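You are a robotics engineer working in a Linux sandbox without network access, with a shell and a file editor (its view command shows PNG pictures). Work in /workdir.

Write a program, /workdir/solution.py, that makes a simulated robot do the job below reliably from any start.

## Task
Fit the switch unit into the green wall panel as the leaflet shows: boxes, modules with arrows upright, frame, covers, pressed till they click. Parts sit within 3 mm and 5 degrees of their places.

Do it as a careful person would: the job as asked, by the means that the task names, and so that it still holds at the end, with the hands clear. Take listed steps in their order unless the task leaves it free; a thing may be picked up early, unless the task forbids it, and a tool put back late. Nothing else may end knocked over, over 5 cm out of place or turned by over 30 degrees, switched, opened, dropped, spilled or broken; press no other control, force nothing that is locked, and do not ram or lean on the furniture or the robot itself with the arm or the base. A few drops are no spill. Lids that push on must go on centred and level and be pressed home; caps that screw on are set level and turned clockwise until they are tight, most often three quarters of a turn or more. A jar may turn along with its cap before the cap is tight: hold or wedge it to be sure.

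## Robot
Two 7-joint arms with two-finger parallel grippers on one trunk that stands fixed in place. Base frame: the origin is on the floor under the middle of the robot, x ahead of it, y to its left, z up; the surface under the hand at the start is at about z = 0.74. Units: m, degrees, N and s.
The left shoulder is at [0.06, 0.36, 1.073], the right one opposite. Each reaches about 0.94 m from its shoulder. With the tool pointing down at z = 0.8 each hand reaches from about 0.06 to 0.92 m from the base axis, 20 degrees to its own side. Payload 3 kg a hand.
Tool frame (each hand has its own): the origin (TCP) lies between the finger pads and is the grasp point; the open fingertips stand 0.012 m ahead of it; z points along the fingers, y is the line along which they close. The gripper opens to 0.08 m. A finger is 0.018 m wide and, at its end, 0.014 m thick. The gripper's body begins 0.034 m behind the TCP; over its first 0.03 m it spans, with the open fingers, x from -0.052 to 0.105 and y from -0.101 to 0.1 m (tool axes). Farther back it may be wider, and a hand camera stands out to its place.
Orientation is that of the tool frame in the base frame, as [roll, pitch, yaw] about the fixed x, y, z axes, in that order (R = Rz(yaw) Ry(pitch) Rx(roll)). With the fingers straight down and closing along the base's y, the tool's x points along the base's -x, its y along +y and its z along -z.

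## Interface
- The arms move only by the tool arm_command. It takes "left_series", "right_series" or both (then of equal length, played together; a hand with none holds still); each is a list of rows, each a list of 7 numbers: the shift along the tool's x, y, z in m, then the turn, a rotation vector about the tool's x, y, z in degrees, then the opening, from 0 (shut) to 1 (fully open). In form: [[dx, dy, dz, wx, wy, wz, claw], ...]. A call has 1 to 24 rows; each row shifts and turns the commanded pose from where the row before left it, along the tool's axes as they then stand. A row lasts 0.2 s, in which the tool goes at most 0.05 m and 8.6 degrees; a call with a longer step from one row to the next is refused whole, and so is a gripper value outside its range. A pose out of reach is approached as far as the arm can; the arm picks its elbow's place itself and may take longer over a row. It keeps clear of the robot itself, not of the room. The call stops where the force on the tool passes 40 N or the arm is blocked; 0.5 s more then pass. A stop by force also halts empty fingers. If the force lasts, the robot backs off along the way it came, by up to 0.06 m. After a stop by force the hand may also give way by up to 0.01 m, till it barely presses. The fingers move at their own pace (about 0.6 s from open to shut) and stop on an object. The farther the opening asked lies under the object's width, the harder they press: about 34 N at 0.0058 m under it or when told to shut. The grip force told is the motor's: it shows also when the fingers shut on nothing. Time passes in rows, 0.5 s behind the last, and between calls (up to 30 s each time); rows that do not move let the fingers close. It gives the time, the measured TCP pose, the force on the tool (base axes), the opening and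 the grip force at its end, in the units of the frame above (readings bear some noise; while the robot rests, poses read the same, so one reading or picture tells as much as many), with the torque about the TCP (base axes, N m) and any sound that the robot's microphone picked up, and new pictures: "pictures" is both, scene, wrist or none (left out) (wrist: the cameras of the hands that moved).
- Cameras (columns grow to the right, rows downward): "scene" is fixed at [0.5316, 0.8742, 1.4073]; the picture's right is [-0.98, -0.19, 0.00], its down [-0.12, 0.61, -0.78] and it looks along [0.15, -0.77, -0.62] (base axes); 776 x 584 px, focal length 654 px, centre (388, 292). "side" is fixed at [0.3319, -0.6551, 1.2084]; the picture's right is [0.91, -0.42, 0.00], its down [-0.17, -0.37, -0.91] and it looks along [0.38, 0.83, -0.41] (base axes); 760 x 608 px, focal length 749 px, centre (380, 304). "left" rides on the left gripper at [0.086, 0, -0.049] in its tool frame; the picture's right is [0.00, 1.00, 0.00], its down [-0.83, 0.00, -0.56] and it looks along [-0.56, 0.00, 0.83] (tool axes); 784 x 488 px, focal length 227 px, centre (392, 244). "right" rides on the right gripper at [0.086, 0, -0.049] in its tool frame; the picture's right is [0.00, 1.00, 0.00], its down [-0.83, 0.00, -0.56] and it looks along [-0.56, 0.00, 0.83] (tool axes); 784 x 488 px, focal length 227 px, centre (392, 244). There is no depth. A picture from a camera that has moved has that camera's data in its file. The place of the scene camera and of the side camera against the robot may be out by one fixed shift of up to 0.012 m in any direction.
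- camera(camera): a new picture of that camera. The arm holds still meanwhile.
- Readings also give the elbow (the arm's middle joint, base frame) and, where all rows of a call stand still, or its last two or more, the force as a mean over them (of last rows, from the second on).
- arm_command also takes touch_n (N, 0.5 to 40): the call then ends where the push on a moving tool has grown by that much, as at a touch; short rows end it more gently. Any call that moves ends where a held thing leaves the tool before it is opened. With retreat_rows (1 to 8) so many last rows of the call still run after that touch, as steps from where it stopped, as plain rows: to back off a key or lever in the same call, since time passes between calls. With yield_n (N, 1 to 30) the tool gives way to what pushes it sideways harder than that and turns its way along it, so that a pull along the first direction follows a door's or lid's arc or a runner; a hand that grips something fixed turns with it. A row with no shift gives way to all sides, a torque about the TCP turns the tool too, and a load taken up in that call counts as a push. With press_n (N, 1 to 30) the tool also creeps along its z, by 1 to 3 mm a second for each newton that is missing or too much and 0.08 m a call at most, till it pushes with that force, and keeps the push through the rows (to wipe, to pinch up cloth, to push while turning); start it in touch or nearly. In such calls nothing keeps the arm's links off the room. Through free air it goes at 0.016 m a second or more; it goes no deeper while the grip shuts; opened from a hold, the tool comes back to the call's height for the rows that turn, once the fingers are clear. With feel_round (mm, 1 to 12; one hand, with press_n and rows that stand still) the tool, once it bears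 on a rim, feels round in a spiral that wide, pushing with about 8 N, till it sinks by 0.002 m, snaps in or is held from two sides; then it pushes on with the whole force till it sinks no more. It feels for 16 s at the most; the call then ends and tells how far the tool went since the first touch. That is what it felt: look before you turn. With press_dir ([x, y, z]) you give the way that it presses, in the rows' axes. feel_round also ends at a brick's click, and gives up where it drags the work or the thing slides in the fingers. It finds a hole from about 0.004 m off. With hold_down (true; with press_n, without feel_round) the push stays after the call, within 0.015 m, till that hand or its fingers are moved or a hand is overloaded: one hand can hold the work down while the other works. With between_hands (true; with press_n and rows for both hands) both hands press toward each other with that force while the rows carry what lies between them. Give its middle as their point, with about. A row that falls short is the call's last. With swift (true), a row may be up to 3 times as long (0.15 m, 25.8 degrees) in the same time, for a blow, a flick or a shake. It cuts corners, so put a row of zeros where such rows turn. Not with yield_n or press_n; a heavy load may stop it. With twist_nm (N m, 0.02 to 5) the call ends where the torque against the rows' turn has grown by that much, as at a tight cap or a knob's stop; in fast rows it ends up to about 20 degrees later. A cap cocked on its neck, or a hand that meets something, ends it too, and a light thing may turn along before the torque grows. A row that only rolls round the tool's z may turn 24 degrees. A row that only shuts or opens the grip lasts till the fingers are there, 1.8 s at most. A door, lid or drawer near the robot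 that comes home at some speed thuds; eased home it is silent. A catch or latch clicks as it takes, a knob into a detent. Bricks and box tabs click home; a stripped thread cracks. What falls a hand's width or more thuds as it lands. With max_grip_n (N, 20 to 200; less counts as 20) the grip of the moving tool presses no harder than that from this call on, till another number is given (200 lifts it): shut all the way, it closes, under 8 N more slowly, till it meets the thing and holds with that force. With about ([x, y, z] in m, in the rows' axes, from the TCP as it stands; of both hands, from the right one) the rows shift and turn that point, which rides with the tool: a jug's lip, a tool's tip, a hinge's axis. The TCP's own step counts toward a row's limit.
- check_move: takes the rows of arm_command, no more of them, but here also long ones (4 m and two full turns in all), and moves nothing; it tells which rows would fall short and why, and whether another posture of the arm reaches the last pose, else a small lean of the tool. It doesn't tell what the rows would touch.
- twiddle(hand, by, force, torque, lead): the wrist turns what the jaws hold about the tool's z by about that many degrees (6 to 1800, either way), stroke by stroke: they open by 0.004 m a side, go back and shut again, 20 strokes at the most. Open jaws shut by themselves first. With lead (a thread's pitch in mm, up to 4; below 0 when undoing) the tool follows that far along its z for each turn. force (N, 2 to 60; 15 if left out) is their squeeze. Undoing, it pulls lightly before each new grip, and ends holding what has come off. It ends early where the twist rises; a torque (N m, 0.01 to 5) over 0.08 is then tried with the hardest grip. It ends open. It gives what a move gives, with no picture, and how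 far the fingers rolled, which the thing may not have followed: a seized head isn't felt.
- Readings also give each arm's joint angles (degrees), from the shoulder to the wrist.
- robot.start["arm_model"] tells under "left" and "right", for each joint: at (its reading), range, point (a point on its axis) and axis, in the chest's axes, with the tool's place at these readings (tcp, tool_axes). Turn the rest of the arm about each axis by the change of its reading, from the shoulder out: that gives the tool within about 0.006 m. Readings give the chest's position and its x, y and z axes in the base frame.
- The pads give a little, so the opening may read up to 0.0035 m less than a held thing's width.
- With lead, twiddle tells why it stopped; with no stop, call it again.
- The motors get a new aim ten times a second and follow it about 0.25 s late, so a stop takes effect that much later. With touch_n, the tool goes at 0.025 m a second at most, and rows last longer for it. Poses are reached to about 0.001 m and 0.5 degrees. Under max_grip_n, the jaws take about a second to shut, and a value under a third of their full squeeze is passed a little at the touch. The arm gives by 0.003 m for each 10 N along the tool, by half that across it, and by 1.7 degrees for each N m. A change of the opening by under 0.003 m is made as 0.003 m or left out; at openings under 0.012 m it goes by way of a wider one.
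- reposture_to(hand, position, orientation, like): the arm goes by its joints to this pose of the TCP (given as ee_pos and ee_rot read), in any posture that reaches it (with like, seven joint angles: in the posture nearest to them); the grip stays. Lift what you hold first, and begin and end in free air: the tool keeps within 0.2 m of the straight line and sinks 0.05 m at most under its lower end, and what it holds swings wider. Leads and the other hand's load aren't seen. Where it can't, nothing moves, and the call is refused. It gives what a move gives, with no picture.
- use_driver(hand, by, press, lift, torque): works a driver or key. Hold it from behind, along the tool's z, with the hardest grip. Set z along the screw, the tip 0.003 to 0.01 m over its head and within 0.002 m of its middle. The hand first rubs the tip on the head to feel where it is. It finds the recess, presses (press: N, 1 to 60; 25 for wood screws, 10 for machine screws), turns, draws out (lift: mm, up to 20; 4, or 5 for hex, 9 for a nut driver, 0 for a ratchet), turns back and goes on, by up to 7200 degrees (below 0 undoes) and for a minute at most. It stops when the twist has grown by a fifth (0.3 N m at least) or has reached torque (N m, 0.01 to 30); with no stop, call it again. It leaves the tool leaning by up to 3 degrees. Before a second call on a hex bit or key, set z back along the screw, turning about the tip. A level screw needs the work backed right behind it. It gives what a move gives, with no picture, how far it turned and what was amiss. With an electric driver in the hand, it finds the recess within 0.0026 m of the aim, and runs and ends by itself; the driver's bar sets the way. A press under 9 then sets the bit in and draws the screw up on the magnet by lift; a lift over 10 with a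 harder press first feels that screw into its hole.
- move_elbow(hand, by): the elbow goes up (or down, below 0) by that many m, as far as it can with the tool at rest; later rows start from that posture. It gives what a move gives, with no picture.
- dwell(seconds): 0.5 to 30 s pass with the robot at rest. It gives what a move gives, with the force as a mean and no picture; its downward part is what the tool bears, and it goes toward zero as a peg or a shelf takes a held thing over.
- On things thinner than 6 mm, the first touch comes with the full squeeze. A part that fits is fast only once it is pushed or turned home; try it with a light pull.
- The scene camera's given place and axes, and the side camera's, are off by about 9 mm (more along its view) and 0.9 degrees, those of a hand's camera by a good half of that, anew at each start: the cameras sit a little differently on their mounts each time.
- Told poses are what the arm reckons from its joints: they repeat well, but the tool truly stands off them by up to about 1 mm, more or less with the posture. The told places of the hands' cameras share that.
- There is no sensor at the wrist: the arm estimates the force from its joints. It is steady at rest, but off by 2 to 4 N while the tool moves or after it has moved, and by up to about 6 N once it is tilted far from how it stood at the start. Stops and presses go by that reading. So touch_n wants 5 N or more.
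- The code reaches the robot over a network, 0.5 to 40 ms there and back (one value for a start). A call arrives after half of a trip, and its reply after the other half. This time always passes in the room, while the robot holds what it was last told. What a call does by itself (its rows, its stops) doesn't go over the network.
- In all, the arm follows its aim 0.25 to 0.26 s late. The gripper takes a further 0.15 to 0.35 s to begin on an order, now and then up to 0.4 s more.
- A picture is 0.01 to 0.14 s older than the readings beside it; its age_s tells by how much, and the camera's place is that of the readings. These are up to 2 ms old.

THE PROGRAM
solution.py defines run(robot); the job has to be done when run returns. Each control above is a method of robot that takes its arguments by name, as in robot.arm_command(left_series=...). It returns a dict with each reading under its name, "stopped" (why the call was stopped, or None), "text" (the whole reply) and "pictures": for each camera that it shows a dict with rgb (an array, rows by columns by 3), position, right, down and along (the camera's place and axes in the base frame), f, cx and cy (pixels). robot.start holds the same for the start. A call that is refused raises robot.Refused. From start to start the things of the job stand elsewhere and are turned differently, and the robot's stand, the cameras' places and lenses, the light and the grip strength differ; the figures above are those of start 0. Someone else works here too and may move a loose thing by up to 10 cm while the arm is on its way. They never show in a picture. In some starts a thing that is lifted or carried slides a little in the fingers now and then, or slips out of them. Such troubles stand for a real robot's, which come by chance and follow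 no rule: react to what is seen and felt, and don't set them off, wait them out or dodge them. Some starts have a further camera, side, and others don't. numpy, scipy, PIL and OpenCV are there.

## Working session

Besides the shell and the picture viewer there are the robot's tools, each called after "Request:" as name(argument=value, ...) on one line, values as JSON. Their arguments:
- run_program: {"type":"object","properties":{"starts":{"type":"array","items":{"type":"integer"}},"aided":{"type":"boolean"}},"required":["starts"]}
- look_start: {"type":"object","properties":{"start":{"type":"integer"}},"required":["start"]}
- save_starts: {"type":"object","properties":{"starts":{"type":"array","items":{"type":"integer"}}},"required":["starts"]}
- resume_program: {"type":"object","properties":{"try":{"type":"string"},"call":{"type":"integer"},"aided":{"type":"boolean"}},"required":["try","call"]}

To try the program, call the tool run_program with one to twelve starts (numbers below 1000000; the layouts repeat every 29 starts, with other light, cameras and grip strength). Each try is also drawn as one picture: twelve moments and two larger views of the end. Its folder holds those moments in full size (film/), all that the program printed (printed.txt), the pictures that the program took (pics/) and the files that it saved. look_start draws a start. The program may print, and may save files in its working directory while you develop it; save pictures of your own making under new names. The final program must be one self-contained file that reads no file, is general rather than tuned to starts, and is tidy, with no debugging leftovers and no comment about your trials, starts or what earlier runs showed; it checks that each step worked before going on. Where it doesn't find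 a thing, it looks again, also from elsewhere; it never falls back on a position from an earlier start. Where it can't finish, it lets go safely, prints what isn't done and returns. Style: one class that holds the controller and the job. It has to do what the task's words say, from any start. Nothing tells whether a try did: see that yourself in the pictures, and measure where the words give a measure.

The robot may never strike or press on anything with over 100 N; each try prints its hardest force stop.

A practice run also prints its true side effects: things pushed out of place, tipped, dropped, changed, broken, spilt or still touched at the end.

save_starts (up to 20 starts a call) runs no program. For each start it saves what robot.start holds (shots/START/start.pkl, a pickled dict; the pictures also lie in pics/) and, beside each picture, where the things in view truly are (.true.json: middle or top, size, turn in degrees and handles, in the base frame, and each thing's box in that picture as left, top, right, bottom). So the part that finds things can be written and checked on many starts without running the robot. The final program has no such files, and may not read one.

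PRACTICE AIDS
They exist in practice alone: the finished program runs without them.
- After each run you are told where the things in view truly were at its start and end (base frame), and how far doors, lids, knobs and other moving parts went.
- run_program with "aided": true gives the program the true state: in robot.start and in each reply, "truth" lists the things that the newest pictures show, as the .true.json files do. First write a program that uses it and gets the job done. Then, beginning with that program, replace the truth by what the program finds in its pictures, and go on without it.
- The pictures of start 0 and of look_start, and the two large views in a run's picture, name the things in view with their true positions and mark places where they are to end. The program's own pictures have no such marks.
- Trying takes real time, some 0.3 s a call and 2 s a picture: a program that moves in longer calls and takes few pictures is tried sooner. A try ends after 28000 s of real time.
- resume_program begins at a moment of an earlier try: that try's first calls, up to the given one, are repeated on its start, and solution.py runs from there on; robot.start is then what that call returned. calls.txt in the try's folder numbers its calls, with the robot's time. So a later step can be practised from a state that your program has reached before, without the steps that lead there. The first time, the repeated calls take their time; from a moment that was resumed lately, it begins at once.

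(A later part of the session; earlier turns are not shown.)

```bash
cd /workdir && sed -n 420,800p dev/sol.py
```

```text
                self.aim[hand] = self.tool(hand)
            raise Trouble(f"the {hand} hand fell short of its goal")
        self.aim[hand] = self.aim[hand] @ twist(miss / 2)

    def swing(self, hand, yaw, tilt, distance):
        """Go by the joints to a pose at the meeting place, with the elbow high and the forearm rolled by the tilt."""
        pose = meeting(hand, yaw, tilt, distance)
        joints = [0, 10, 15, 145, 1.15 * tilt, 65, yaw - 0.8 * tilt]
        angles = Rotation.from_matrix(pose[:3, :3]).as_euler("xyz", degrees=True)
        self.reply = self.robot.reposture_to(hand=hand, position=(pose[:3, 3] / 1000).tolist(), orientation=angles.tolist(), like=joints)
        self.aim[hand], self.parked[hand] = self.tool(hand), False
        if self.reply["stopped"]:
            raise Trouble(f"the {hand} hand was stopped: {self.reply['stopped']}")

    def toward(self, hand, goal):
        """The command that brings the tool from where it reads to a goal close by."""
        return self.aim[hand] @ inv(self.tool(hand)) @ goal

    def settle(self, hand, goal):
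        """Bring the tool exactly to a goal close by, going by its readings."""
        self.move(hand, self.toward(hand, goal), step=4)
        for _ in range(3):
            miss = untwist(inv(self.tool(hand)) @ goal)
            if norm(miss[:3]) > 0.4 or norm(miss[3:]) > 0.35:
                self.move(hand, self.aim[hand] @ twist(0.6 * miss))

    def feel(self, hand, goal):
        """Go slowly to a goal, or till the hand touches something; returns how far from the goal it ends."""
        self.send(hand, self.path(hand, self.aim[hand], self.toward(hand, goal), 5), touch_n=6)
        return norm(self.tool(hand)[:3, 3] - goal[:3, 3])

    def push(self, hand, limit):
        """Press down by small steps, giving way sideways, till something clicks or the force reaches the limit."""
        for _ in range(24):
            force = self.force(hand)
            if self.clicks > 0 or norm(force) > limit:
                return
            aside = 0.12 * force[:2] * (norm(force[:2]) > 5)
            if self.send(hand, [shift(*aside, -np.clip((limit - force[2]) / 6, 1, 2.5)) @ self.aim[hand]]):
                return

    def rise(self, hand, height, look=False):
        self.move(hand, shift(z=self.tool(hand)[2, 3] - self.aim[hand][2, 3] + height) @ self.aim[hand], step=15, look=look)

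    def grip(self, hand, width):
        if width != self.claw[hand]:
            self.claw[hand] = width
            self.send(hand, [self.aim[hand]] * 2)

    def look(self, hand):
        if self.send(hand, [self.aim[hand]], look=True):
            raise Trouble(f"the {hand} hand could not hold still")
        return self.view

    # ------------------------------------------------------------ pictures

    def keep_view(self, hand, picture):
        """Store a hand's picture with the pose it was taken from and its colours relative to the wood."""
        rgb = np.asarray(picture["rgb"], np.float32)
        logs = np.log(cv2.GaussianBlur(rgb, (0, 0), 0.7) + 4)
        tone = np.dstack([logs[..., 0] - logs[..., 1], logs[..., 2] - logs[..., 1], logs[..., 1]])
        some = tone[::4, ::4].reshape(-1, 3)
        warm = some[(abs(some[:, 0] - 0.22) < 0.16) & (abs(some[:, 1] + 0.42) < 0.2) & (some[:, 2] > 4)]
        if len(warm) > 2000 or hand not in self.wood:
            self.wood[hand] = np.median(warm, axis=0) if len(warm) else np.array([0.21, -0.38, 4.9])
        self.view = Record(hand=hand, tool=self.tool(hand), opening=self.opening(hand), held=self.held,
                           image=np.log(rgb + 40), tone=(tone - self.wood[hand]).astype(np.float32), maps=None,
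                           f=picture["f"], centre=np.array([picture["cx"], picture["cy"]]) - 0.5)
        return self.view

    def eye(self, view):
        return view.tool @ self.mount[view.hand]

    def project(self, view, points):
        """Pixels of points in the base frame, and whether each lies in the picture."""
        local = apply(inv(self.eye(view)), points)
        pixels = local[..., :2] / np.maximum(local[..., 2:], 1.0) * view.f + view.centre
        inside = (local[..., 2] > 15) & ((pixels > 4) & (pixels < np.array(view.image.shape[1::-1]) - 5)).all(-1)
        return pixels, inside

    @staticmethod
    def sample(image, pixels, method=cv2.INTER_LINEAR):
        flat = pixels.reshape(-1, 2).clip(-9, 9999).astype(np.float32)
        block = np.resize(flat, (len(flat) // 1000 + 1, 1000, 2))
        values = cv2.remap(image, block, None, method, borderMode=cv2.BORDER_REPLICATE)
        return values.reshape(-1, image.shape[2])[:len(flat)].reshape(*pixels.shape[:-1], image.shape[2])

    def tones(self, view, points):
        """Redness, blueness and brightness (logarithms, against the wood) at points in the base frame."""
        return np.moveaxis(self.sample(view.tone, self.project(view, points)[0]), -1, 0)

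    @staticmethod
    def in_hand(view):
        """The solids of the hand that a picture shows, in the base frame."""
        solids = [cuboid((-40, -110, -110), (34, 110, -33))]
        for side in (1, -1):
            for inner, outer, back, front in ((-1, 15, -14, 13.5), (1, 29, -40, -6)):
                ys = sorted(side * (view.opening / 2 + offset) for offset in (inner, outer))
                solids.append(cuboid((-11, ys[0], back), (11.5, ys[1], front)))
        return move_solids(view.tool, solids)

    def seen(self, view, points, solids=()):
        return self.project(view, points)[1] & ~hidden(points, self.eye(view)[:3, 3], [*solids, *self.in_hand(view)])

    def visible_edges(self, view, model, pose, others):
        solids = [*move_solids(pose, model.solids), *others]
        return model.edges[self.seen(view, apply(pose, model.edges[:, :3]), solids)]

    def normals(self, view, edges, poses):
        """Pixels of edge samples, the picture's direction across each edge, and whether they are in view."""
        pixels, inside = self.project(view, apply(poses, edges[:, :3]))
        along = self.project(view, apply(poses, edges[:, :3] + 0.1 * edges[:, 3:]))[0] - pixels
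        along /= norm(along, axis=-1, keepdims=True) + 1e-9
        return pixels, along[..., ::-1] * (1, -1), inside

    def trace(self, view, edges, pose, reach):
        """For each edge sample: its normal, the signed way in pixels to the picture's edge, and that edge's weight."""
        pixels, normal, inside = self.normals(view, edges, pose)
        steps = np.arange(-reach - 1, reach + 1.1, 0.5)
        line = pixels[:, None] + steps[:, None] * normal[:, None]
        beside = normal[:, None, ::-1] * (0.8, -0.8)
        profile = self.sample(view.image, np.array([line - beside, line, line + beside]), cv2.INTER_CUBIC).mean(0)
        change = np.exp(profile[:, 3:]) - np.exp(profile[:, :-3])
        change /= np.exp(profile).mean((1, 2))[:, None, None]
        grey = change.mean(-1, keepdims=True)
        slope, steps = norm(grey + 2 * (change - grey), axis=-1), steps[:-3] + 0.75
        before, here, after = slope[:, :-2], slope[:, 1:-1], slope[:, 2:]
        merit = ((here >= before) & (here > after)) * np.sqrt(here) * np.exp(-(steps[1:-1] / reach) ** 2)
        rows, best = np.arange(len(edges)), merit.argmax(1)
        a, b, c = before[rows, best], here[rows, best], after[rows, best]
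        way = steps[1:-1][best] + 0.25 * np.clip((a - c) / np.minimum(a - 2 * b + c, -1e-6), -2, 2)
        return normal, way, (merit[rows, best] > 0) * inside * np.clip((b - 0.04) / 0.12, 0, 1)

    def rates(self, view, pose, points, normal):
        """How many pixels each sample moves across its edge per unit twist of the pose that carries it."""
        to_eye = inv(self.eye(view)) @ pose
        local = apply(to_eye, points)
        push = np.c_[normal, -(normal * local[:, :2]).sum(1) / local[:, 2]] * view.f / local[:, 2:]
        own = push @ to_eye[:3, :3]
        return np.c_[own, np.radians(np.cross(points, own))], -np.c_[push, np.radians(np.cross(local, push))]

    def fit(self, views, model, pose, spread=FREE, reaches=(5, 4, 3, 2, 2, 1.5), others=(), calibrate=False):
        """Draw a model's edges onto those of the pictures; optionally adjust the camera's mount as well."""
        hand, first = views[0].hand, pose
        stiffness = 1 / np.r_[spread, [20, 20, 20, 3, 3, 3] if calibrate else [1e-6] * 6] ** 2
        for number, reach in enumerate(reaches):
            if number % 3 == 0:
                shown = [self.visible_edges(view, model, pose, others) for view in views]
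            rows, ways, weights = [np.zeros((0, 12))], [np.zeros(0)], [np.zeros(0)]
            for view, edges in zip(views, shown):
                if len(edges):
                    normal, way, weight = self.trace(view, edges, pose, reach)
                    rows.append(np.hstack(self.rates(view, pose, edges[:, :3], normal)))
                    ways.append(way)
                    weights.append(weight)
            rows, ways, weights = np.vstack(rows), np.concatenate(ways), np.concatenate(weights)
            offset, step = np.r_[untwist(inv(first) @ pose), untwist(inv(CAMERA) @ self.mount[hand])], np.zeros(12)
            offset[6:] *= calibrate
            for scale in (1.0, 0.4, 0.25):
                trusted = rows.T * weights / (1 + ((ways - rows @ step) / (scale * reach)) ** 2)
                step = np.linalg.solve(trusted @ rows + np.diag(stiffness), trusted @ ways - stiffness * offset)
            pose = pose @ twist(step[:6])
            if calibrate:
                self.mount[hand] = self.mount[hand] @ twist(step[6:])
        return pose

    def match(self, view, model, pose, others=()):
        """The share of a model's visible edges that the picture shows where they should be."""
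        edges = self.visible_edges(view, model, pose, others)
        if len(edges) < min(0.2 * len(model.edges), 70):
            return 0.0
        _, way, weight = self.trace(view, edges, pose, 2)
        depth = apply(inv(self.eye(view)) @ pose, edges[:, :3])[:, 2]
        return float(np.mean(weight * np.exp(-(way / np.maximum(0.9, 0.45 * view.f / depth)) ** 2)))

    def lock_on(self, view, model, guess, spread, others=()):
        """The best of the fits that start near to and far from a guess, as its match and its pose."""
        poses = [self.fit([view], model, guess, spread, reaches, others) for reaches in REACHES]
        return best_of((self.match(view, model, pose, others), pose) for pose in poses)

    def maps(self, view):
        """A picture's edge directions (as doubled angles), and the patches that have each family's colours."""
        if view.maps is None:
            grey = view.image.mean(-1, keepdims=True)
            image = cv2.GaussianBlur(grey + 2 * (view.image - grey), (0, 0), 0.8)
            dx, dy = cv2.Sobel(image, -1, 1, 0, scale=1 / 8), cv2.Sobel(image, -1, 0, 1, scale=1 / 8)
            xx, xy, yy = (dx * dx).sum(-1), (dx * dy).sum(-1), (dy * dy).sum(-1)
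            view.maps = {"edges": cv2.GaussianBlur(np.dstack([xx - yy, 2 * xy]) / (xx + yy + 0.004)[..., None], (0, 0), 1.3)}
            red, blue, light = np.moveaxis(view.tone, -1, 0)
            green = (red < -0.2) & (blue < 0.2) & (blue > -0.1) & (light > -0.5)
            azure, scarlet = blue - red > 0.85, (red > 0.3) & (blue > -0.15)
            plain = (red < -0.03) & (blue > 0.09) & (blue - red > 0.17) & ~green & ~azure
            masks = {"panel": green, "box": red > 0.3, "module": plain | azure | scarlet, "frame": plain, "cover": plain,
                     "leaflet": (red < 0) & (blue > 0.08)}
            for family, mask in masks.items():
                view.maps[family] = cv2.GaussianBlur(mask.astype(np.float32), (0, 0), 0.8)[..., None]
        return view.maps

    def fill(self, view, model, poses, others=()):
        """For poses close together: the share of a part's colour on its face, and just outside it (bar the fitted frame)."""
        middle = poses[len(poses) // 2]
        points, eye = apply(middle, model.field), self.eye(view)[:3, 3]
        shown = self.seen(view, points, others)
        alike = move_solids(self.frame().pose, [cuboid((-41, -112, -9), (41, 112, 5))]) if self.frame() else []
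        outside = ~hidden(1.6 * points - 0.6 * eye, eye, move_solids(middle, model.solids) + alike)[shown]
        within = gaps(model.field[shown] - (0, 0, 0.5), model.solids) < 0
        values = self.sample(self.maps(view)[model.family], self.project(view, apply(poses, model.field[shown]))[0])[..., 0]
        return values @ within / max(within.sum(), 1), values @ outside / max(outside.sum(), 1)

    def search(self, view, model, guesses, offsets, others=()):
        """The likeliest of some guessed poses, each tried at many offsets."""
        best = (-np.inf, guesses[0])
        for guess in guesses:
            edges = self.visible_edges(view, model, guess, others)
            if len(edges):
                poses = np.repeat(guess[None], len(offsets), axis=0)
                poses[:, :3, 3] += offsets @ guess[:3, :3].T
                pixels, normal, inside = self.normals(view, edges[::len(edges) // 60 + 1], poses)
                doubled = np.stack([normal[..., 0] ** 2 - normal[..., 1] ** 2, 2 * normal[..., 0] * normal[..., 1]], -1)
                contrast = ((self.sample(self.maps(view)["edges"], pixels) * doubled).sum(-1) * inside).mean(-1)
                within, outside = self.fill(view, model, poses, others)
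                merit = contrast + within - 0.5 * outside
                best = best_of([best, (merit.max(), poses[merit.argmax()])])
        return best[1]

    def score(self, view, model, pose, others=()):
        within, outside = self.fill(view, model, pose[None], others)
        return self.match(view, model, pose, others) * min(within[0] / 0.8, 1) ** 2 * (1 - 0.6 * outside[0])

    # ------------------------------------------------------------ finding things

    def plan_view(self, view, family, z):
        """A family's colour mask laid flat on the level z around the camera, with the point of each cell."""
        x, y, height = self.eye(view)[:3, 3]
        radius = 1.7 * max(height - z, 30)
        span = np.arange(-radius, radius, CELL)
        points = np.dstack([*np.meshgrid(x + span, y + span, indexing="ij"), np.full((len(span),) * 2, z)])
        shown = self.seen(view, points.reshape(-1, 3)).reshape(points.shape[:2])
        shown &= norm(points[..., :2] - (x, y), axis=-1) < radius
        return points, self.sample(self.maps(view)[family], self.project(view, points)[0])[..., 0] * shown

    def blobs(self, view, family):
        """Points on the sight lines to patches that have the colour and size of a family of parts."""
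        points, mask = self.plan_view(view, family, self.table + 35)
        inner, outer = (cv2.GaussianBlur(mask, (0, 0), SHAPES[family].half[0] / CELL * share) for share in (0.6, 1.4))
        response = inner - outer
        peaks = (response == cv2.dilate(response, np.ones((9, 9)))) & (response > 0.1)
        return points[peaks][np.argsort(-response[peaks])]

    def fit_blob(self, view, kind, point):
        """The best pose of a kind of part near a sight line, and its score: first lying flat, then tilted."""
        models = [SHAPES[name] for name, _ in STEPS[-3:]] if kind == "cover" else [SHAPES[kind]]
        family, spins = SHAPES[kind].family, range(0, SHAPES[kind].period, 10)
        offsets = grid(range(-16, 17, 4), range(-80, 81, 5) if family == "frame" else range(-16, 17, 4), [0])
        floors, slopes = [self.table + 12 + 8 * (family == "frame"), self.table], [self.table + 8]
        eye, top = self.eye(view)[:3, 3], self.panel.pose[2, 3]
        if clearance((eye + (point - eye) * (top - eye[2]) / (point[2] - eye[2]))[None], self.solids_of(self.panel)) < 30:
            floors += [top + models[0].seat + models[0].low + 3, top + 4]
            slopes += [top + models[0].seat + models[0].low + 9]
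        tilts = [] if family == "frame" or kind in TIPPED else [(19 * np.cos(t), 19 * np.sin(t)) for t in np.radians(range(0, 360, 60))]
        best = (0.0, None)
        for tilt, floor in [*product([(0, 0)], floors), *product(tilts, slopes)]:
            if best[0] > 0.76 or any(tilt) and best[0] < 0.25:
                break
            middle = eye + (point - eye) * (floor - 0.8 * models[0].low - eye[2]) / (point[2] - eye[2])
            guesses = [shift(*middle[:2], floor - models[0].low) @ turn(*tilt) @ turn(z=spin) for spin in spins]
            rough = self.search(view, SHAPES[kind], guesses, offsets)
            for model in models:
                guesses = [rough @ turn(z=spin) for spin in (-5, -2.5, 0, 2.5, 5)]
                pose = self.search(view, model, guesses, grid(range(-6, 7, 2), range(-6, 7, 2), [0]))
                pose = self.fit([view], model, pose, (10, 10, 5, 12, 12, 20) if any(tilt) else (10, 10, 2, 1, 1, 20), (4, 3, 2))
                pose = self.fit([view], model, pose, (10, 10, 10, 12, 12, 20), (3, 2, 1.5))
                best = best_of([best, (self.score(view, model, pose), pose)])
        return best

    def identify(self, view, kind, pose):
        """Tell from its face which part of its family this is; returns it with its arrow along x, or None."""
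        def face(spin, xs, ys, z):
            return self.tones(view, apply(pose @ turn(z=spin), grid(xs, ys, [z])))

        def arrow(spin):
            lettering, blank = (face(spin, xs, np.r_[-15:-6, 7:16], 12)[2].mean() for xs in (range(-15, -10), range(11, 17)))
            return lettering + face(spin, [13, 14], [-1, 0, 1], 12)[2].mean() - 2 * blank

        def mark(spin):
            return np.sort(face(spin, range(-21, -12), range(-6, 7), 3)[0])[-25:].mean()

        def holes(spin):
            def darkest(spin):
                return np.sort(face(spin, range(-3, 4), range(7, 13), 0.5)[2])[:6].mean()
            return (darkest(spin + 90) + darkest(spin + 270) - darkest(spin) - darkest(spin + 180)) / 2

        family = kind if kind.startswith("fallen") else SHAPES[kind].family
        quarters, choices = range(0, 360, 90), [(family, 0, 0.0)]
        if family == "module":
            spin = max(quarters, key=arrow)
            red, blue, _ = np.median(face(spin, range(6, 16, 2), [-14, -11, 11, 14], 12), axis=1)
            name = "socket" if red > 0.2 else "dimmer" if blue - red > 0.6 else "switch"
            choices = [(name + " module", spin, 0.0)] * bool(arrow(spin) > 0.15)
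        elif family == "cover":
            spin, across = max(quarters, key=mark), max((0, 90), key=holes)
            choices = [("knob cover", 0, 0.0), ("socket cover", across, np.clip(holes(across) - 0.15, -0.1, 0.15))]
            if mark(spin) - np.median([mark(other) for other in quarters]) > 0.2:
                choices = [("rocker cover", spin, 0.0)]
        if family in self.upset:
            choices.append(("upturned " + family, 0, -0.05))
        parts = []
        for name, spin, bonus in choices:
            fitted = self.fit([view], SHAPES[name], pose @ turn(z=spin), (5, 5, 5, 8, 8, 8), (3, 2, 2, 1.5))
            parts.append((Record(name=name, pose=fitted, score=self.score(view, SHAPES[name], fitted)), bonus))
        return max(parts, key=lambda item: item[0].score + item[1])[0] if parts else None

    def genuine(self, view, part):
        """Tell a part on the unit from a likeness: it hides the edges under it, and a cover is brighter than the frame."""
        edges = self.visible_edges(view, self.unit(), self.panel.pose, ())
        edges = edges[hidden(apply(self.panel.pose, edges[:, :3]), self.eye(view)[:3, 3], self.solids_of(part))]
        if len(edges) > 15 and self.match(view, Record(edges=edges, solids=[]), self.panel.pose) > 0.55:
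            return False
        frame = self.frame()
        if not frame or clearance(part.pose[None, :3, 3], self.solids_of(frame)) > 30:
            return True
        y = apply(inv(frame.pose), part.pose[None, :3, 3])[0, 1].clip(-PITCH, PITCH)
        rim = self.tones(view, apply(part.pose, rectangle(25.5, 25.5, 0)[:, :3]))[2]
        border = self.tones(view, apply(frame.pose, rectangle(32, 32, 0, y=PITCH * round(y / PITCH))[:, :3]))[2]
        return np.median(rim) > np.median(border) + 0.15

    def detect(self, view, families):
        """The loose parts of these families that a picture shows."""
        found, eye = [], self.eye(view)[:3, 3]
        behind = self.solids_of(self.leaflet) if self.leaflet else []
        for family in families:
            tipped = [kind for kind in TIPPED if family in self.upset and family in kind]
            points = self.blobs(view, family)
            around = apply(inv(self.panel.pose @ shift(-100)), points)[:, :2]
            points = points[~hidden(points, eye, behind) & (abs(around) < (440, 520)).all(1)]
            filled = [part.pose[:3, 3] for part in self.fitted if family in part.name]
            seats = [self.seats(name, y)[0][:3, 3] for name, y in STEPS[len(self.fitted):len(self.fitted) + 1] if family in name]
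            for point in [*points[:7], *(seat for seat in seats if self.project(view, seat[None])[1][0])]:
                score, pose, kind = *self.fit_blob(view, family, point), family
                for other in tipped * bool(score < 0.76):
                    score, pose, kind = best_of([(score, pose, kind), (*self.fit_blob(view, other, point), other)])
                part = self.identify(view, kind, pose) if score > 0.3 else None
                if part and part.score > 0.4 and -12 < part.pose[2, 3] + SHAPES[part.name].low - self.table < 130:
                    apart = all(norm(part.pose[:3, 3] - place) > 25 for place in filled)
                    if apart and self.shows(view, part, 520, 68) and self.genuine(view, part):
                        found.append(part)
        return found

    def solids_of(self, part):
        return move_solids(part.pose, SHAPES[part.name].solids)

    def fixed_solids(self):
        """The panel with what is fitted to it, and the leaflet."""
        return [solid for part in [self.panel, self.leaflet, *self.fitted] if part for solid in self.solids_of(part)]

    def spot_panel(self, view, doubt=24):
        """The panel's pose from its green face, with its lettering toward -x; None if it is not in view.

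        doubt: how far its height may seem to be off.
        """
        model, top = SHAPES["panel"], self.table + STAND
        points, green = self.plan_view(view, "panel", top)
        mask = cv2.morphologyEx((green > 0.5).astype(np.uint8), cv2.MORPH_OPEN, np.ones((2, 2)))
        count, labels = cv2.connectedComponents(cv2.morphologyEx(mask, cv2.MORPH_CLOSE, np.ones((5, 5))))
        best, others = (0.45, None), [solid for part in self.fitted for solid in self.solids_of(part)]
        for label in range(1, count):
            if np.sum(labels == label) < 600:
                continue
            middle, size, yaw = cv2.minAreaRect(points[labels == label][:, :2].astype(np.float32))
            yaw = wrap(2 * (yaw + 90 * (size[0] > size[1]))) / 2
            sight = self.eye(view)[:3, 3] - (*middle, top)
            guesses = [shift(*(*middle, top) + sight * z / sight[2]) @ turn(z=yaw + spin)
                       for z, spin in product(range(-doubt, doubt + 1, 6), (-3, 0, 3))]
            pose = self.search(view, model, guesses, grid(range(-6, 7, 3), range(-48, 49, 4), [0]), others)
            pose = self.fit([view], model, pose, (10, 10, 0.3 + 0.4 * doubt, 2, 2, 5), others=others)
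            best = best_of([best, (self.match(view, model, pose, others), pose)])
        if best[1] is None:
            return None
        strips = [apply(best[1], grid([x - 3, x, x + 3], range(-95, 96, 2), [0])) for x in (-48, 48)]
        ink = [np.mean(self.tones(view, strip)[2] < np.median(self.tones(view, strip)[2]) - 0.2) for strip in strips]
        return best[1] @ turn(z=180 * (ink[1] > ink[0] + 0.2))
```

```bash
cd /workdir && sed -n 800,1120p dev/sol.py
```

```text
        return best[1] @ turn(z=180 * (ink[1] > ink[0] + 0.2))

    def gaze(self, hand, target, yaw, lean, distance):
        """Take a picture of a point from a stance, nearer to the shoulder if need be; None if there is no such pose."""
        pose = stance(yaw, lean)
        pose[:3, 3] = target - apply(pose @ CAMERA, np.array([[0, 0, distance]]))[0]
        inward = (self.shoulder(hand) - pose[:3, 3]) * (1, 1, 0)
        for way in range(0, 130, 20):
            nearer = shift(*way * inward / norm(inward)) @ pose
            if self.slack(hand, nearer) > 5 and self.free(hand, [nearer], 15):
                self.use(hand)
                with suppress(Trouble):
                    self.travel(hand, nearer, look=True)
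                    return self.view
        return None

    def find_panel(self, hand):
        """Find the panel from where the hand is, else from above the table."""
        pose = self.spot_panel(self.look(hand))
        for x, y in product((620, 480, 740), (0, 250, -250)):
            if pose is None and self.gaze(hand, np.array([x, y, self.table]), 0, 10, 380):
                pose = self.spot_panel(self.view)
        if pose is None:
            raise Trouble("the panel was not found")
        self.panel = Record(name="panel", pose=pose)

    def calibrate(self, hand):
        """Find how a hand's camera sits on its mount from several views of the panel."""
        side, model = SIDE[hand], SHAPES["panel"]
        stances = [(0, -12, 330), (0, 22, 250), (40 * side, 12, 185), (-55 * side, 15, 185), (-120 * side, 10, 185)]
        for _ in range(3):
            self.find_panel(hand)
            middle, self.mount[hand] = self.panel.pose[:3, 3], CAMERA
            views = [view for how in stances if (view := self.gaze(hand, middle, *how))]
            seen = [(view, pose) for view in views if (pose := self.spot_panel(view)) is not None]
            if len(seen) < 4:
                continue
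            self.mount[hand], pose = self.hand_eye(hand, seen)
            pose = self.fit(views, model, pose, (30, 30, 30, 0.02, 0.02, 30), (6, 5, 4, 3, 2, 2, 1.5, 1.5), calibrate=True)
            if sorted(self.match(view, model, pose) for view in views)[-4] > 0.7:
                self.panel.pose, self.table = level(pose), pose[2, 3] - STAND
                return views
        raise Trouble(f"the {hand} camera could not be calibrated")

    def hand_eye(self, hand, seen):
        """A first mount and panel pose: the shift of the camera that makes all sightings of the panel agree."""
        rows = np.vstack([np.c_[-self.eye(view)[:3, :3], np.eye(3)] for view, _ in seen])
        solved = np.linalg.lstsq(np.r_[rows, 0.05 * np.eye(3, 6)], np.r_[np.ravel([pose[:3, 3] for _, pose in seen]), 0, 0, 0], rcond=None)[0]
        return self.mount[hand] @ shift(*solved[:3]), shift(*solved[3:]) @ turn(z=heading(seen[-1][1]))

    def find_leaflet(self, views):
        """Find the leaflet behind the panel, so that the hands can keep off it."""
        model, others, upright = SHAPES["leaflet"], self.solids_of(self.panel), (20, 20, 0.5, 0.1, 0.1, 10)
        middle = shift(*self.panel.pose[:2, 3], self.table)
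        for near in range(240, 440, 40):
            guesses = [shift(near + x, y) @ middle @ turn(z=yaw) for x, y, yaw in product((0, 20), (-130, 0, 130), range(-20, 21, 5))]
            pose = self.search(views[0], model, guesses, grid([-7, 0, 7], range(-65, 66, 10), [0]), others)
            pose = self.fit(views[:1], model, pose, upright, (7, 5, 4), others)
            pose = self.fit(views, model, pose, upright, (7, 5, 4, 3, 2, 2), others)
            score = self.score(views[0], model, pose, others)
            if score > (self.leaflet.score if self.leaflet else 0.3):
                self.leaflet = Record(name="leaflet", pose=pose, score=score)

    def shows(self, view, part, distance=400, slant=58):
        """Whether a picture should show a part well enough to judge it."""
        sight, model = self.eye(view)[:3, 3] - part.pose[:3, 3], SHAPES[part.name]
        rim = apply(part.pose, rectangle(*model.half, model.high, step=20)[:, :3])
        near = norm(sight) < distance and angle(sight, part.pose[:3, 2]) < slant
        return near and self.seen(view, rim, self.fixed_solids()).mean() > 0.7

    def wanted(self):
        """How many parts of each name may still lie about."""
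        names = Counter(name for name, _ in STEPS) - Counter(part.name for part in [*self.fitted, self.held] if part)
        return names + Counter(kind for kind in TIPPED if any(TIPPED[kind].family in name for name in names))

    def note(self, found):
        """Add findings to the list of loose parts: the best at each place, and no more of a kind than the kit has."""
        found, wanted, self.loose = sorted(found + self.loose, key=lambda part: -part.score), self.wanted(), []
        for part in found:
            middle = part.pose[None, :3, 3]
            rivals = [other for other in self.loose if (abs(apply(inv(other.pose), middle)[0]) < np.r_[SHAPES[other.name].half, 20] + 8).all()]
            if wanted[part.name] and not rivals:
                wanted[part.name] -= 1
                self.loose.append(part)

    def review(self, views, families=()):
        """Check the known parts against new pictures, and search those for these families and for parts that have gone."""
        def judge(part):
            showing, model = [view for view in views if self.shows(view, part)], SHAPES[part.name]
            pose = self.fit(showing, model, part.pose, (5, 5, 5, 5, 5, 5)) if showing else part.pose
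            scores = [self.score(view, model, pose) for view in showing] or [0.8 * part.score]
            return pose, (max(scores) + np.mean(scores)) / 2

        families = set(families)
        for part in self.loose:
            if part.score and any(self.shows(view, part) for view in views) and judge(part)[1] < 0.35:
                part.score = 0.0
                families.add(SHAPES[part.name].family)
        found = [part for view in views for part in self.detect(view, sorted(families))]
        for part in found:
            part.pose, part.score = judge(part)
        self.note(found)

    def survey(self, hand, families, x=0.0, y=250.0):
        """Look at a stretch of the table beside the panel from both sides."""
        places = apply(self.panel.pose, np.array([[x + 15, y * SIDE[hand], -55], [x + 140, y * SIDE[hand], -55]]))
        self.grip(hand, 80)
        views = [self.gaze(hand, places[0], 0, 15, 260), self.gaze(hand, places[1], 180, 24, 225)]
        self.review([view for view in views if view], families)

    def locate(self, name):
        """The loose parts of a name, else a tipped one that may be it, looked for in ever more places."""
        family = SHAPES[name].family
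        tours = [(hand, x, y) for x, y in ((0, 250), (0, 0), (-130, 150), (0, 380), (30, 170), (-340, 170))
                 for hand in sorted(HANDS, key=self.parked.get)]
        for hand, x, y in [*tours, (None, 0, 0)]:
            known = [part for part in self.loose if part.name == name and part.score > 0.42]
            tipped = [part for part in self.loose if part.name in TIPPED and family in part.name and part.score > 0.5]
            if known or tipped:
                return known or tipped[:1]
            if hand:
                self.survey(hand, [family], x, y)
        raise Trouble(f"no {name} was found")

    # ------------------------------------------------------------ planning

    def obstacles(self, but=None):
        loose = [solid for part in self.loose if part is not but for solid in self.solids_of(part)]
        return self.fixed_solids() + loose

    def free(self, hand, poses, margin):
        """Whether the hand, with what it holds, keeps a margin from everything at these poses."""
        points = [BODY, fingers(self.opening(hand))]
        if self.held:
            model = self.held.model
            xs, ys = (np.linspace(-half, half, int(half / 12) + 2) for half in model.half)
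            points.append(apply(inv(self.held.grasp), grid(xs, ys, [model.low, 0])))
        points = apply(np.array(poses), np.vstack(points))
        return clearance(points, self.obstacles()) > margin and points[..., 2].min() > self.table + 20 + margin

    def travel(self, hand, goal, look=False):
        """Go to a pose: up as far as the way needs, across and down."""
        start = self.aim[hand]
        for height, back in sorted(product(range(0, 330, 20), (0, 40, 90)), key=lambda way: way[0] + 2 * way[1]):
            floor = min(start[2, 3], goal[2, 3]) + height
            ends = [shift(z=max(floor - pose[2, 3], 0)) @ pose for pose in (start, goal)]
            corners = [ends[0], *(shift(-back) @ end for end in ends if back), ends[1]]
            poses = [pose for a, b in zip(corners, corners[1:]) for pose in [a, *self.path(hand, a, b, 12)]]
            if self.free(hand, poses, 9) and min(self.slack(hand, pose) for pose in poses[1:]) > -3:
                return self.move(hand, *corners, goal, look=look)
        raise Trouble(f"the {hand} hand has no free way")

    def park(self, hand):
        if not self.parked[hand]:
            self.travel(hand, shift(PARK[0], PARK[1] * SIDE[hand], PARK[2]) @ DOWN)
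            self.parked[hand] = True

    def use(self, hand):
        """Make room for a hand to work."""
        self.park(OTHER[hand])
        self.hand, self.parked[hand] = hand, False

    def room(self, pose, opening, solids):
        """The gap around the fingers at a pose, or around the hand's body less its margin, whichever is smaller."""
        body = apply(pose, BODY)
        return min(clearance(apply(pose, fingers(opening)), solids), clearance(body, solids) - 5, body[:, 2].min() - self.table - 25)

    @staticmethod
    def grasps(model):
        """The ways to hold a part: a key, the lean, and the tool's pose in the part's frame."""
        for (spin, y), lean in product(model.holds, range(-30, 36, 5)):
            grasp = shift(y=y) @ stance(spin, lean)
            yield (spin, y), lean, shift(z=model.tip - (grasp @ lowest_edge(lean))[2, 3]) @ grasp

    @staticmethod
    def tip_height(grasp):
        return apply(grasp, grid([-9, 9], [0], [FINGERTIP]))[:, 2].min()

    def drop(self, model, grasp):
        """How far over its seat a part is when the fingers that hold it can go no lower."""
        return max(0.0, model.landing - model.seat - self.tip_height(grasp))

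    def laying(self, model, spot, grasp):
        """The tool's pose that lays a part on the table; a strong lean is eased to keep the hand's body off it."""
        pose = spot @ grasp
        lean = np.degrees(np.arcsin(pose[2, 0]))
        pose = pose @ turn(y=np.clip(lean, -12, 25) - lean)
        foot = apply(pose @ inv(grasp), rectangle(*model.half, min(model.low, model.tip), step=30)[:, :3])
        return shift(z=self.table - foot[:, 2].min()) @ pose

    def plans(self, part, seats, aside=False):
        """The ways to pick a part up and bring it to one of the seats (or spots aside), easiest first.

        A tilted part may be taken a little askew, since the closing jaws turn it square.
        """
        raised = part.name == "frame" and "frame" not in self.upset and 26 < part.pose[2, 3] - self.table < 34
        model, options = RAISED_FRAME if raised else SHAPES[part.name], []
        skews = (0, 7, -7) if angle(part.pose[:3, 2], UP) > 8 else (0,)
        for hand, (key, lean, grasp), skew in product(HANDS, self.grasps(model), skews):
            take = shift(z=0.2 * abs(skew)) @ grasp @ turn(x=skew)
            hover = shift(z=model.high - model.tip + 22) @ take
            pick = part.pose @ take
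            slack = min(self.slack(hand, pose) for pose in (pick, part.pose @ hover, shift(z=70) @ pick))
            for number, seat in enumerate(seats if slack > 2 else []):
                place = self.laying(model, seat, grasp) if aside else seat @ shift(z=self.drop(model, grasp) + 2) @ grasp
                spare = min(slack, self.slack(hand, place), self.slack(hand, shift(z=40) @ place))
                cost = abs(lean) + 4 * abs(skew) + 0.3 * angle(-pick[:3, 2], UP) + 0.6 * max(0, 25 - spare)
                cost += 0.02 * abs(self.roll(hand, pick) - self.roll(hand, place)) + 2 * self.parked[hand]
                cost += 14 * self.tried[part.name, hand, key] + (30 if aside else 5 * max(0, abs(lean) - model.lean))
                if spare > 2 and angle(-place[:3, 2], UP) < 44:
                    options.append(Record(cost=cost, part=part, model=model, hand=hand, key=key, grasp=grasp, take=take,
                                          hover=hover, seat=number, place=place, spot=seat if aside else None))
        solids, plans = self.obstacles(but=part), []
        for plan in sorted(options, key=lambda option: option.cost):
            if plans and plan.cost > plans[0].cost:
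                break
            gap = self.approach(plan, solids)
            if gap > 0.5 and self.room(plan.place, model.gapes[1], solids) > 0.5:
                plan.cost += 2.5 * max(0, 9 - gap)
                plans = sorted(plans + [plan], key=lambda option: option.cost)
        return plans

    def approach(self, plan, solids):
        """Choose how wide the fingers come down on a part; returns the gap that this leaves to other things."""
        poses = [plan.part.pose @ shift(z=z) @ plan.take for z in (0, 15, 30)]
        rooms = {gape: min(self.room(pose, gape, solids) for pose in poses) for gape in plan.model.gapes}
        plan.gape = max(rooms, key=lambda gape: min(rooms[gape], 4))
        return rooms[plan.gape]

    def frame(self):
        return next((part for part in self.fitted if part.name == "frame"), None)

    def seats(self, name, y):
        """The poses in which a part is home at a place along the panel; the covers go by the frame."""
        base = self.frame().pose @ shift(z=-SHAPES["frame"].seat) if self.frame() else self.panel.pose
        return [base @ shift(0, y, SHAPES[name].seat) @ turn(z=spin) for spin in SHAPES[name].turns]

    def spots(self, name, but=None):
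        """Poses on the free table in front of the panel where a part can be laid down."""
        model, solids = SHAPES[name], self.obstacles(but)
        for y, x in product(sorted(range(-220, 221, 55), key=abs), (-190, -240)):
            pose = shift(x, y, self.table - model.low - self.panel.pose[2, 3]) @ self.panel.pose
            if clearance(pose[None, :3, 3], solids) > max(model.half) + 45:
                yield from (pose @ turn(z=spin) for spin in range(0, 360, 45))

    def rests(self, part):
        """Poses on the table from which a part that lay on its side rocks upright; for an upturned one, where it lies."""
        model = SHAPES[part.name]
        if part.name.startswith("upturned"):
            return [part.pose]
        poses = [spot @ turn(y=35) @ inv(model.own) for spot in islice(self.spots(model.family, part), 32)]
        return [shift(z=self.table - apply(pose, model.edges[:, :3])[:, 2].min()) @ pose for pose in poses]

    # ------------------------------------------------------------ measuring at the panel

    def unit(self):
        """The panel and what is fitted to it as one model, with the edges that show from above."""
        parts = [(np.eye(4), SHAPES["panel"])] + [(inv(self.panel.pose) @ part.pose, SHAPES[part.name]) for part in self.fitted]
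        solids = [solid for pose, model in parts for solid in move_solids(pose, model.solids)]
        edges = np.vstack([move_edges(pose, model.edges) for pose, model in parts])
        return Record(edges=edges[~hidden(edges[:, :3], 1e5 * UP, solids)], solids=solids)

    def track_panel(self, view, others=()):
        """Measure the panel anew, for it stands loose; the fitted parts go with it, the frame with some play."""
        unit, spread = self.unit(), (5, 5, 1, 0.2, 0.2, 3)
        match, pose = self.lock_on(view, unit, level(self.panel.pose), spread, others)
        if match < 0.4 and (guess := self.spot_panel(view, 0)) is not None:
            match, pose = best_of([(match, pose), self.lock_on(view, unit, level(guess), spread, others)])
        if match < 0.35 or abs(pose[2, 3] - self.panel.pose[2, 3]) > 4:
            raise Trouble("the panel is not where it was")
        for part in self.fitted:
            part.pose = pose @ inv(self.panel.pose) @ part.pose
        self.panel.pose = pose
        if frame := self.frame():
            others = [*others, *(solid for part in self.fitted if part is not frame for solid in self.solids_of(part))]
            frame.pose = self.fit([view], SHAPES["frame"], frame.pose, (0.5, 0.5, 0.01, 0.01, 0.01, 0.3), REACHES[0], others)

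    def track_held(self, view):
        """Measure how the held part sits in the fingers, where it may have slid."""
        part, model = self.held, self.held.model
        if not self.holding():
            raise Trouble(f"the {part.name} has slipped out of the fingers")
        best = (0.0, None)
        for x, z, pitch in sorted(product((0, 5, -5), (0, 5, 10, -5), (0, 10, -10)), key=norm):
            guess = view.tool @ shift(x, 0, z) @ turn(y=pitch) @ inv(part.grasp)
            best = best_of([best, self.lock_on(view, model, guess, (3, 3, 3, 1, 1, 1))])
            if best[0] > 0.68:
                break
        if best[0] < 0.4:
            raise Trouble(f"the {part.name} sits oddly in the fingers")
        part.pose, part.grasp = best[1], inv(best[1]) @ view.tool

    def holding(self):
        return bool(self.held) and abs(self.opening(self.hand) + 1 - self.held.model.width) < 4

    def in_seat(self, view, name, y):
        """The part as a picture shows it in its seat, perhaps still proud; None if it is not there or lies askew."""
        model = SHAPES[name]
        self.track_panel(view, move_solids(self.seats(name, y)[0], model.solids))
        others = self.fixed_solids()
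        seat, best = self.seats(name, y)[0], (0.45, None)
        for z in (0, 1.5, 4, 8, 14):
            pose = self.fit([view], model, seat @ shift(z=z), (2, 2, 2, 2, 2, 2), others=others)
            best = best_of([best, (self.match(view, model, pose, others) - 0.005 * z, pose)])
        part = Record(name=name, pose=best[1], score=best[0])
        if part.pose is None or self.fill(view, model, part.pose[None], others)[0][0] < 0.65 or not self.genuine(view, part):
            return None
        part.offset = untwist(inv(seat) @ part.pose)
        if norm(part.offset[:2]) < 3 and part.offset[2] < model.proud and norm(part.offset[3:5]) < 7 and abs(part.offset[5]) < 4:
            return part
        self.note([part])
        return None

    # ------------------------------------------------------------ handling parts

    def choose(self, name, y, detour):
        """The easiest plan for one of the loose parts of a name; with a detour it may lead to a free spot first."""
        parts = self.locate(name)
        name, seats = parts[0].name, self.rests(parts[0]) if parts[0].name in TIPPED else self.seats(name, y)
        plans = [plan for part in parts for plan in self.plans(part, seats)]
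        if detour and all(plan.cost > 50 for plan in plans):
```

```bash
cd /workdir && sed -n 1120,1420p dev/sol.py
```

```text
        if detour and all(plan.cost > 50 for plan in plans):
            spots = list(islice((spot for spot in self.spots(name) if self.plans(Record(name=name, pose=spot), seats)), 24))
            plans += [plan for part in parts for plan in self.plans(part, spots, aside=True)]
        if not plans:
            parts[0].score = 0.0
            raise Trouble(f"there is no way to take the {name}")
        return min(plans, key=lambda plan: plan.cost)

    def confirm(self, part):
        """Measure a part from close by; returns whether it lies about as it was known."""
        view, model, known = self.view, SHAPES[part.name], part.pose
        _, pose = best_of(self.lock_on(view, model, shift(z=z) @ known, (8, 8, 4, 5, 5, 8)) for z in (0, -4, 4))
        seen = self.identify(view, part.name, pose)
        if seen and seen.score > 0.5:
            part.name, part.pose, part.score = seen.name, seen.pose, seen.score + 0.2
            turned = min(model.turns, key=lambda spin: norm(untwist(inv(known) @ seen.pose @ turn(z=spin))[3:]))
            change = untwist(inv(known) @ seen.pose @ turn(z=turned))
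            if SHAPES[seen.name] is model and norm(change[:3]) < 12 and norm(change[3:]) < 10:
                part.pose = seen.pose @ turn(z=turned)
                self.review([view])
                return True
            self.note([])
        else:
            part.score = 0.0
            self.review([view], [model.family])
        return False

    def fetch(self, name, y, detour):
        """Pick a part up; returns the plan that it was taken by."""
        for _ in range(5):
            plan = self.choose(name, y, detour)
            hand, part = plan.hand, plan.part
            way = part.name, hand, plan.key
            self.tried[way] += 1
            self.use(hand)
            self.grip(hand, plan.gape)
            self.travel(hand, part.pose @ plan.hover, look=True)
            if self.confirm(part) and self.approach(plan, self.obstacles(but=part)) > 0:
                break
            self.tried[way] -= 1
        else:
            raise Trouble(f"the {name} was not where it seemed to be")
        self.grip(hand, plan.gape)
        self.move(hand, self.toward(hand, part.pose @ shift(z=-16) @ plan.hover), step=8)
        if self.feel(hand, part.pose @ plan.take) > 3.5:
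            raise Trouble(f"the fingers met something beside the {name}")
        self.grip(hand, 0)
        self.held = Record(name=part.name, model=plan.model, grasp=plan.grasp)
        self.loose = [other for other in self.loose if other is not part]
        if not self.holding():
            raise Trouble(f"the fingers missed the {name}")
        self.tried[way] -= 1
        self.rise(hand, 20)
        return plan

    def align(self, y, number, offset):
        """Bring the held part exactly to an offset from its seat, by pictures that show both."""
        hand, part = self.hand, self.held
        for _ in range(4):
            self.track_held(self.view)
            self.track_panel(self.view, self.solids_of(part))
            seat = self.seats(part.name, y)[number]
            miss, goal = untwist(inv(seat @ offset) @ part.pose), seat @ offset @ part.grasp
            body = apply(seat @ shift(z=self.drop(part.model, part.grasp)) @ part.grasp, BODY)
            if self.slack(hand, goal) < -2 or norm(miss[:2]) > 25 or clearance(body, self.obstacles()) < 2:
                raise Trouble(f"the {part.name} can't be brought to its seat as it is held")
            if norm(miss[:2]) < 1.8 and abs(miss[2]) < 3 and norm(miss[3:]) < 1.3:
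                return self.settle(hand, goal)
            self.move(hand, self.toward(hand, goal), step=4, look=True)
        raise Trouble(f"the {part.name} does not keep still in the fingers")

    def lower(self, y, number, nudge):
        """Lower the held part into its seat as far as the fingers allow; returns by how much it was held up."""
        hand, part, model = self.hand, self.held, self.held.model

        def miss(height):
            return self.feel(hand, self.seats(part.name, y)[number] @ shift(*nudge, height) @ part.grasp)

        self.align(y, number, shift(*nudge, model.stops[0]))
        for height in model.stops[1:]:
            if miss(height) > 2.5:
                return np.inf
            self.look(hand)
            self.align(y, number, shift(*nudge, height))
        drop = self.drop(model, part.grasp)
        return miss(drop + 0.7) if drop else miss(-1.0) - 1.0

    def insert(self, plan, y):
        """Carry the held part to its seat and put it in; if it meets a rim, lift it and try anew, a little to the side."""
        hand, part, model = self.hand, self.held, self.held.model
        self.travel(hand, self.seats(part.name, y)[plan.seat] @ shift(z=model.entry + 16) @ part.grasp, look=True)
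        miss = self.lower(y, plan.seat, (0, 0))
        for nudge in ((0, 0), (0.6, 0), (-0.6, 0), (0, 0.6), (0, -0.6), (0, 0)):
            if miss > 2.7 and self.clicks <= 0:
                self.move(hand, self.seats(part.name, y)[plan.seat] @ shift(z=model.stops[0] + 2) @ part.grasp, step=8, look=True)
                miss = self.lower(y, plan.seat, nudge)
        if miss > 5 and self.clicks <= 0:
            raise Trouble(f"the {part.name} does not go into its seat")

    def release(self, hand):
        """Let go and take a picture from above."""
        model, self.held = self.held.model, None
        self.grip(hand, model.gapes[1])
        self.rise(hand, 45, look=True)

    def put(self, pose):
        """Bring the tool down to about a pose, till the held part touches the table, and let go."""
        self.travel(self.hand, shift(z=45) @ pose)
        self.feel(self.hand, shift(z=-10) @ pose)
        self.release(self.hand)

    def lay_down(self, spot=None):
        """Lay the held part on a spot, or on the first one that is within reach."""
        hand, part = self.hand, self.held
        if spot is None:
            spots = [spot for spot in self.spots(part.name) if self.slack(hand, spot @ part.grasp) > 10]
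            if not spots:
                raise Trouble(f"there is no room to lay the {part.name} down")
            spot = min(spots[:8], key=lambda spot: abs(self.roll(hand, spot @ part.grasp) + 45))
        self.put(self.laying(part.model, spot, part.grasp))
        self.note([Record(name=part.name, pose=spot, score=0.6)])

    def turn_over(self):
        """Pass the upturned part to the other hand, which takes it by its face."""
        giver, taker, part = self.hand, OTHER[self.hand], self.held
        model, upright = part.model, SHAPES[part.model.family]
        yaws = {giver: -90, taker: -90 * (model.family == "frame")}

        def awkward(grasp):
            pose = part.pose @ model.own @ grasp
            return norm(untwist(inv(self.aim[taker]) @ pose)[3:]) - norm((pose - self.tool(giver))[:3, 3]) / 5

        self.travel(giver, meeting(giver, yaws[giver], 0, 200))
        try:
            self.swing(giver, yaws[giver], 88, 0)
            self.track_held(self.look(giver))
            self.grip(taker, upright.gapes[0])
            self.move(taker, meeting(taker, yaws[taker], 0, 280))
            self.swing(taker, yaws[taker], 88, 150)
            grasp = min((grasp for _, lean, grasp in self.grasps(upright) if not lean), key=awkward)
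            self.move(taker, part.pose @ model.own @ grasp @ shift(z=-45))
            self.feel(taker, part.pose @ model.own @ grasp)
            self.grip(taker, 0)
            if abs(self.opening(taker) + 1 - upright.width) > 4:
                self.grip(taker, upright.gapes[0])
                raise Trouble(f"the other hand missed the {part.name}")
            self.hand, self.held = taker, Record(name=model.family, model=upright, grasp=grasp)
            self.grip(giver, model.gapes[0])
        finally:
            for hand in (OTHER[self.hand], self.hand):
                if angle(-self.aim[hand][:3, 2], UP) > 45:
                    self.move(hand, self.aim[hand] @ shift(z=-100))
                    self.swing(hand, yaws[hand], 0, 240)
                self.use(self.hand)

    def set_upright(self, plan):
        """Rock a fallen part back onto its foot, or turn an upturned one over; then see which part it is."""
        if plan.part.name.startswith("fallen"):
            self.put(plan.place)
        else:
            self.turn_over()
            self.lay_down()
        self.grip(self.hand, 80)
        self.gaze(self.hand, self.tool(self.hand)[:3, 3] - 60 * UP, 0, 15, 200)
        self.review([self.view], [plan.model.family])

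    def press(self, part, limit, y=0.0):
        """Press on a part with the fingertips: astride a box's or a frame's opening, else on its middle."""
        hand, model = self.hand, SHAPES[part.name]
        opening, top = {"box": (58, 0), "frame": (0, 0), "module": (0, 12)}.get(model.family, (0, model.high))
        yaw = 90 * round(wrap(heading(self.aim[hand]) - heading(part.pose)) / 90)
        for spin, lean in sorted(product((0, 90, -90, 180), range(-30, 36, 5)), key=lambda way: abs(way[0]) / 12 + abs(way[1])):
            pose = stance(heading(part.pose) + yaw + spin, lean)
            pose[:3, 3] = apply(part.pose, np.array([[0, y, top]]))[0] - (pose @ lowest_edge(lean))[:3, 3]
            if self.slack(hand, pose) > 8 and self.room(shift(z=4) @ pose, opening, self.obstacles()) > 0:
                break
        else:
            raise Trouble(f"the {part.name} is out of reach")
        self.grip(hand, opening)
        self.move(hand, shift(z=25) @ pose, shift(z=6) @ pose, step=15)
        self.feel(hand, shift(z=-12 - max(part.offset[2], 0)) @ pose)
        self.push(hand, limit)
        self.rise(hand, 45, look=True)

    # ------------------------------------------------------------ the job

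    def bring(self, name, y):
        """Put a part into its seat; a module is pressed home from the hold."""
        detour = True
        for _ in range(5):
            plan = self.fetch(name, y, detour)
            detour = plan.spot is None
            if not detour:
                self.lay_down(plan.spot)
            elif plan.part.name in TIPPED:
                self.set_upright(plan)
            else:
                break
        else:
            raise Trouble(f"the {name} could not be taken upright")
        self.clicks = 0
        self.insert(plan, y)
        if SHAPES[name].family == "module":
            self.push(self.hand, PRESS)
            self.rise(self.hand, 0)
        self.release(self.hand)

    def finish(self, name, y):
        """Press the part in the newest picture till it clicks; the frame has no catch and only has to lie flat."""
        for attempt in range(4):
            part = self.in_seat(self.view, name, y)
            if part is None:
                raise Trouble(f"the {name} is not in its seat")
            flat = part.offset[2] < 1.2 and norm(part.offset[3:5]) < 1.0
            if (flat if name == "frame" else self.clicks > 0 and part.offset[2] < 2.5) or attempt == 3:
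                break
            if name == "frame":
                self.press(part, 12, PITCH / 2 * np.sign(part.offset[3]))
            else:
                self.clicks = 0
                self.press(part, PRESS + attempt)
        if attempt == 3 and not (self.clicks > 0 and flat):
            if part.offset[2] > 2.5:
                raise Trouble(f"the {name} stands proud")
            print(f"Not confirmed: the {name} is in its seat, but it did not click or lie flat.")
        part.pose = self.seats(name, y)[0] @ shift(*part.offset[:2]) @ turn(z=part.offset[5])
        self.fitted.append(part)
        self.note([])

    def recover(self):
        """Get the hand free after a trouble: lay down what it holds, or else let go, and rise."""
        hand = self.hand
        if self.holding():
            with suppress(Trouble):
                self.rise(hand, 30)
            with suppress(Trouble):
                return self.lay_down()
            self.feel(hand, shift(z=self.table - self.tool(hand)[2, 3]) @ self.tool(hand))
        lost, self.held = self.held, None
        self.grip(hand, min(80, max(self.opening(hand) + 8, self.claw[hand])))
        self.rise(hand, 50)
        self.grip(hand, 80)
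        if lost and self.gaze(hand, np.r_[self.tool(hand)[:2, 3], self.table], 0, 10, 300):
            self.review([self.view], [lost.model.family])

    def fit_part(self, name, y):
        for attempt in range(7):
            try:
                if attempt:
                    self.recover()
                    self.gaze(self.hand, self.seats(name, y)[0][:3, 3], 0, 15, 190)
                    seated = self.in_seat(self.view, name, y)
                    known = sum(part.name == name and part.score > 0.42 for part in self.loose) + bool(seated)
                    self.review([self.view], [SHAPES[name].family] * bool(known < self.wanted()[name]))
                if not (attempt and seated):
                    self.bring(name, y)
                return self.finish(name, y)
            except Trouble as trouble:
                print(f"Trying again: {trouble}.")
                self.upset.add(SHAPES[name].family)
        raise Trouble(f"the {name} could not be fitted")

    def secure(self):
        """If something was heard to come loose, press on each cover till nothing under it clicks any more."""
        for _ in range(3):
            covers, self.popped = self.fitted[-3:] * self.popped, False
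            for cover in covers:
                for _ in range(3):
                    self.clicks = 0
                    self.track_panel(self.view)
                    self.press(cover, PRESS)
                    if self.clicks <= 0:
                        break

    def work(self):
        try:
            for hand in HANDS[::-1]:
                self.find_leaflet(self.calibrate(hand))
                self.survey(hand, ["box", "module", "cover", "frame"])
            for name, y in STEPS:
                self.fit_part(name, y)
            self.secure()
        except (Trouble, self.robot.Refused) as trouble:
            left = ", ".join(name for name, _ in STEPS[len(self.fitted):])
            print(f"Stopped: {trouble}. Not fitted: {left}.")
            self.recover()
        self.park(self.hand)


def run(robot):
    Fitter(robot).work()
```

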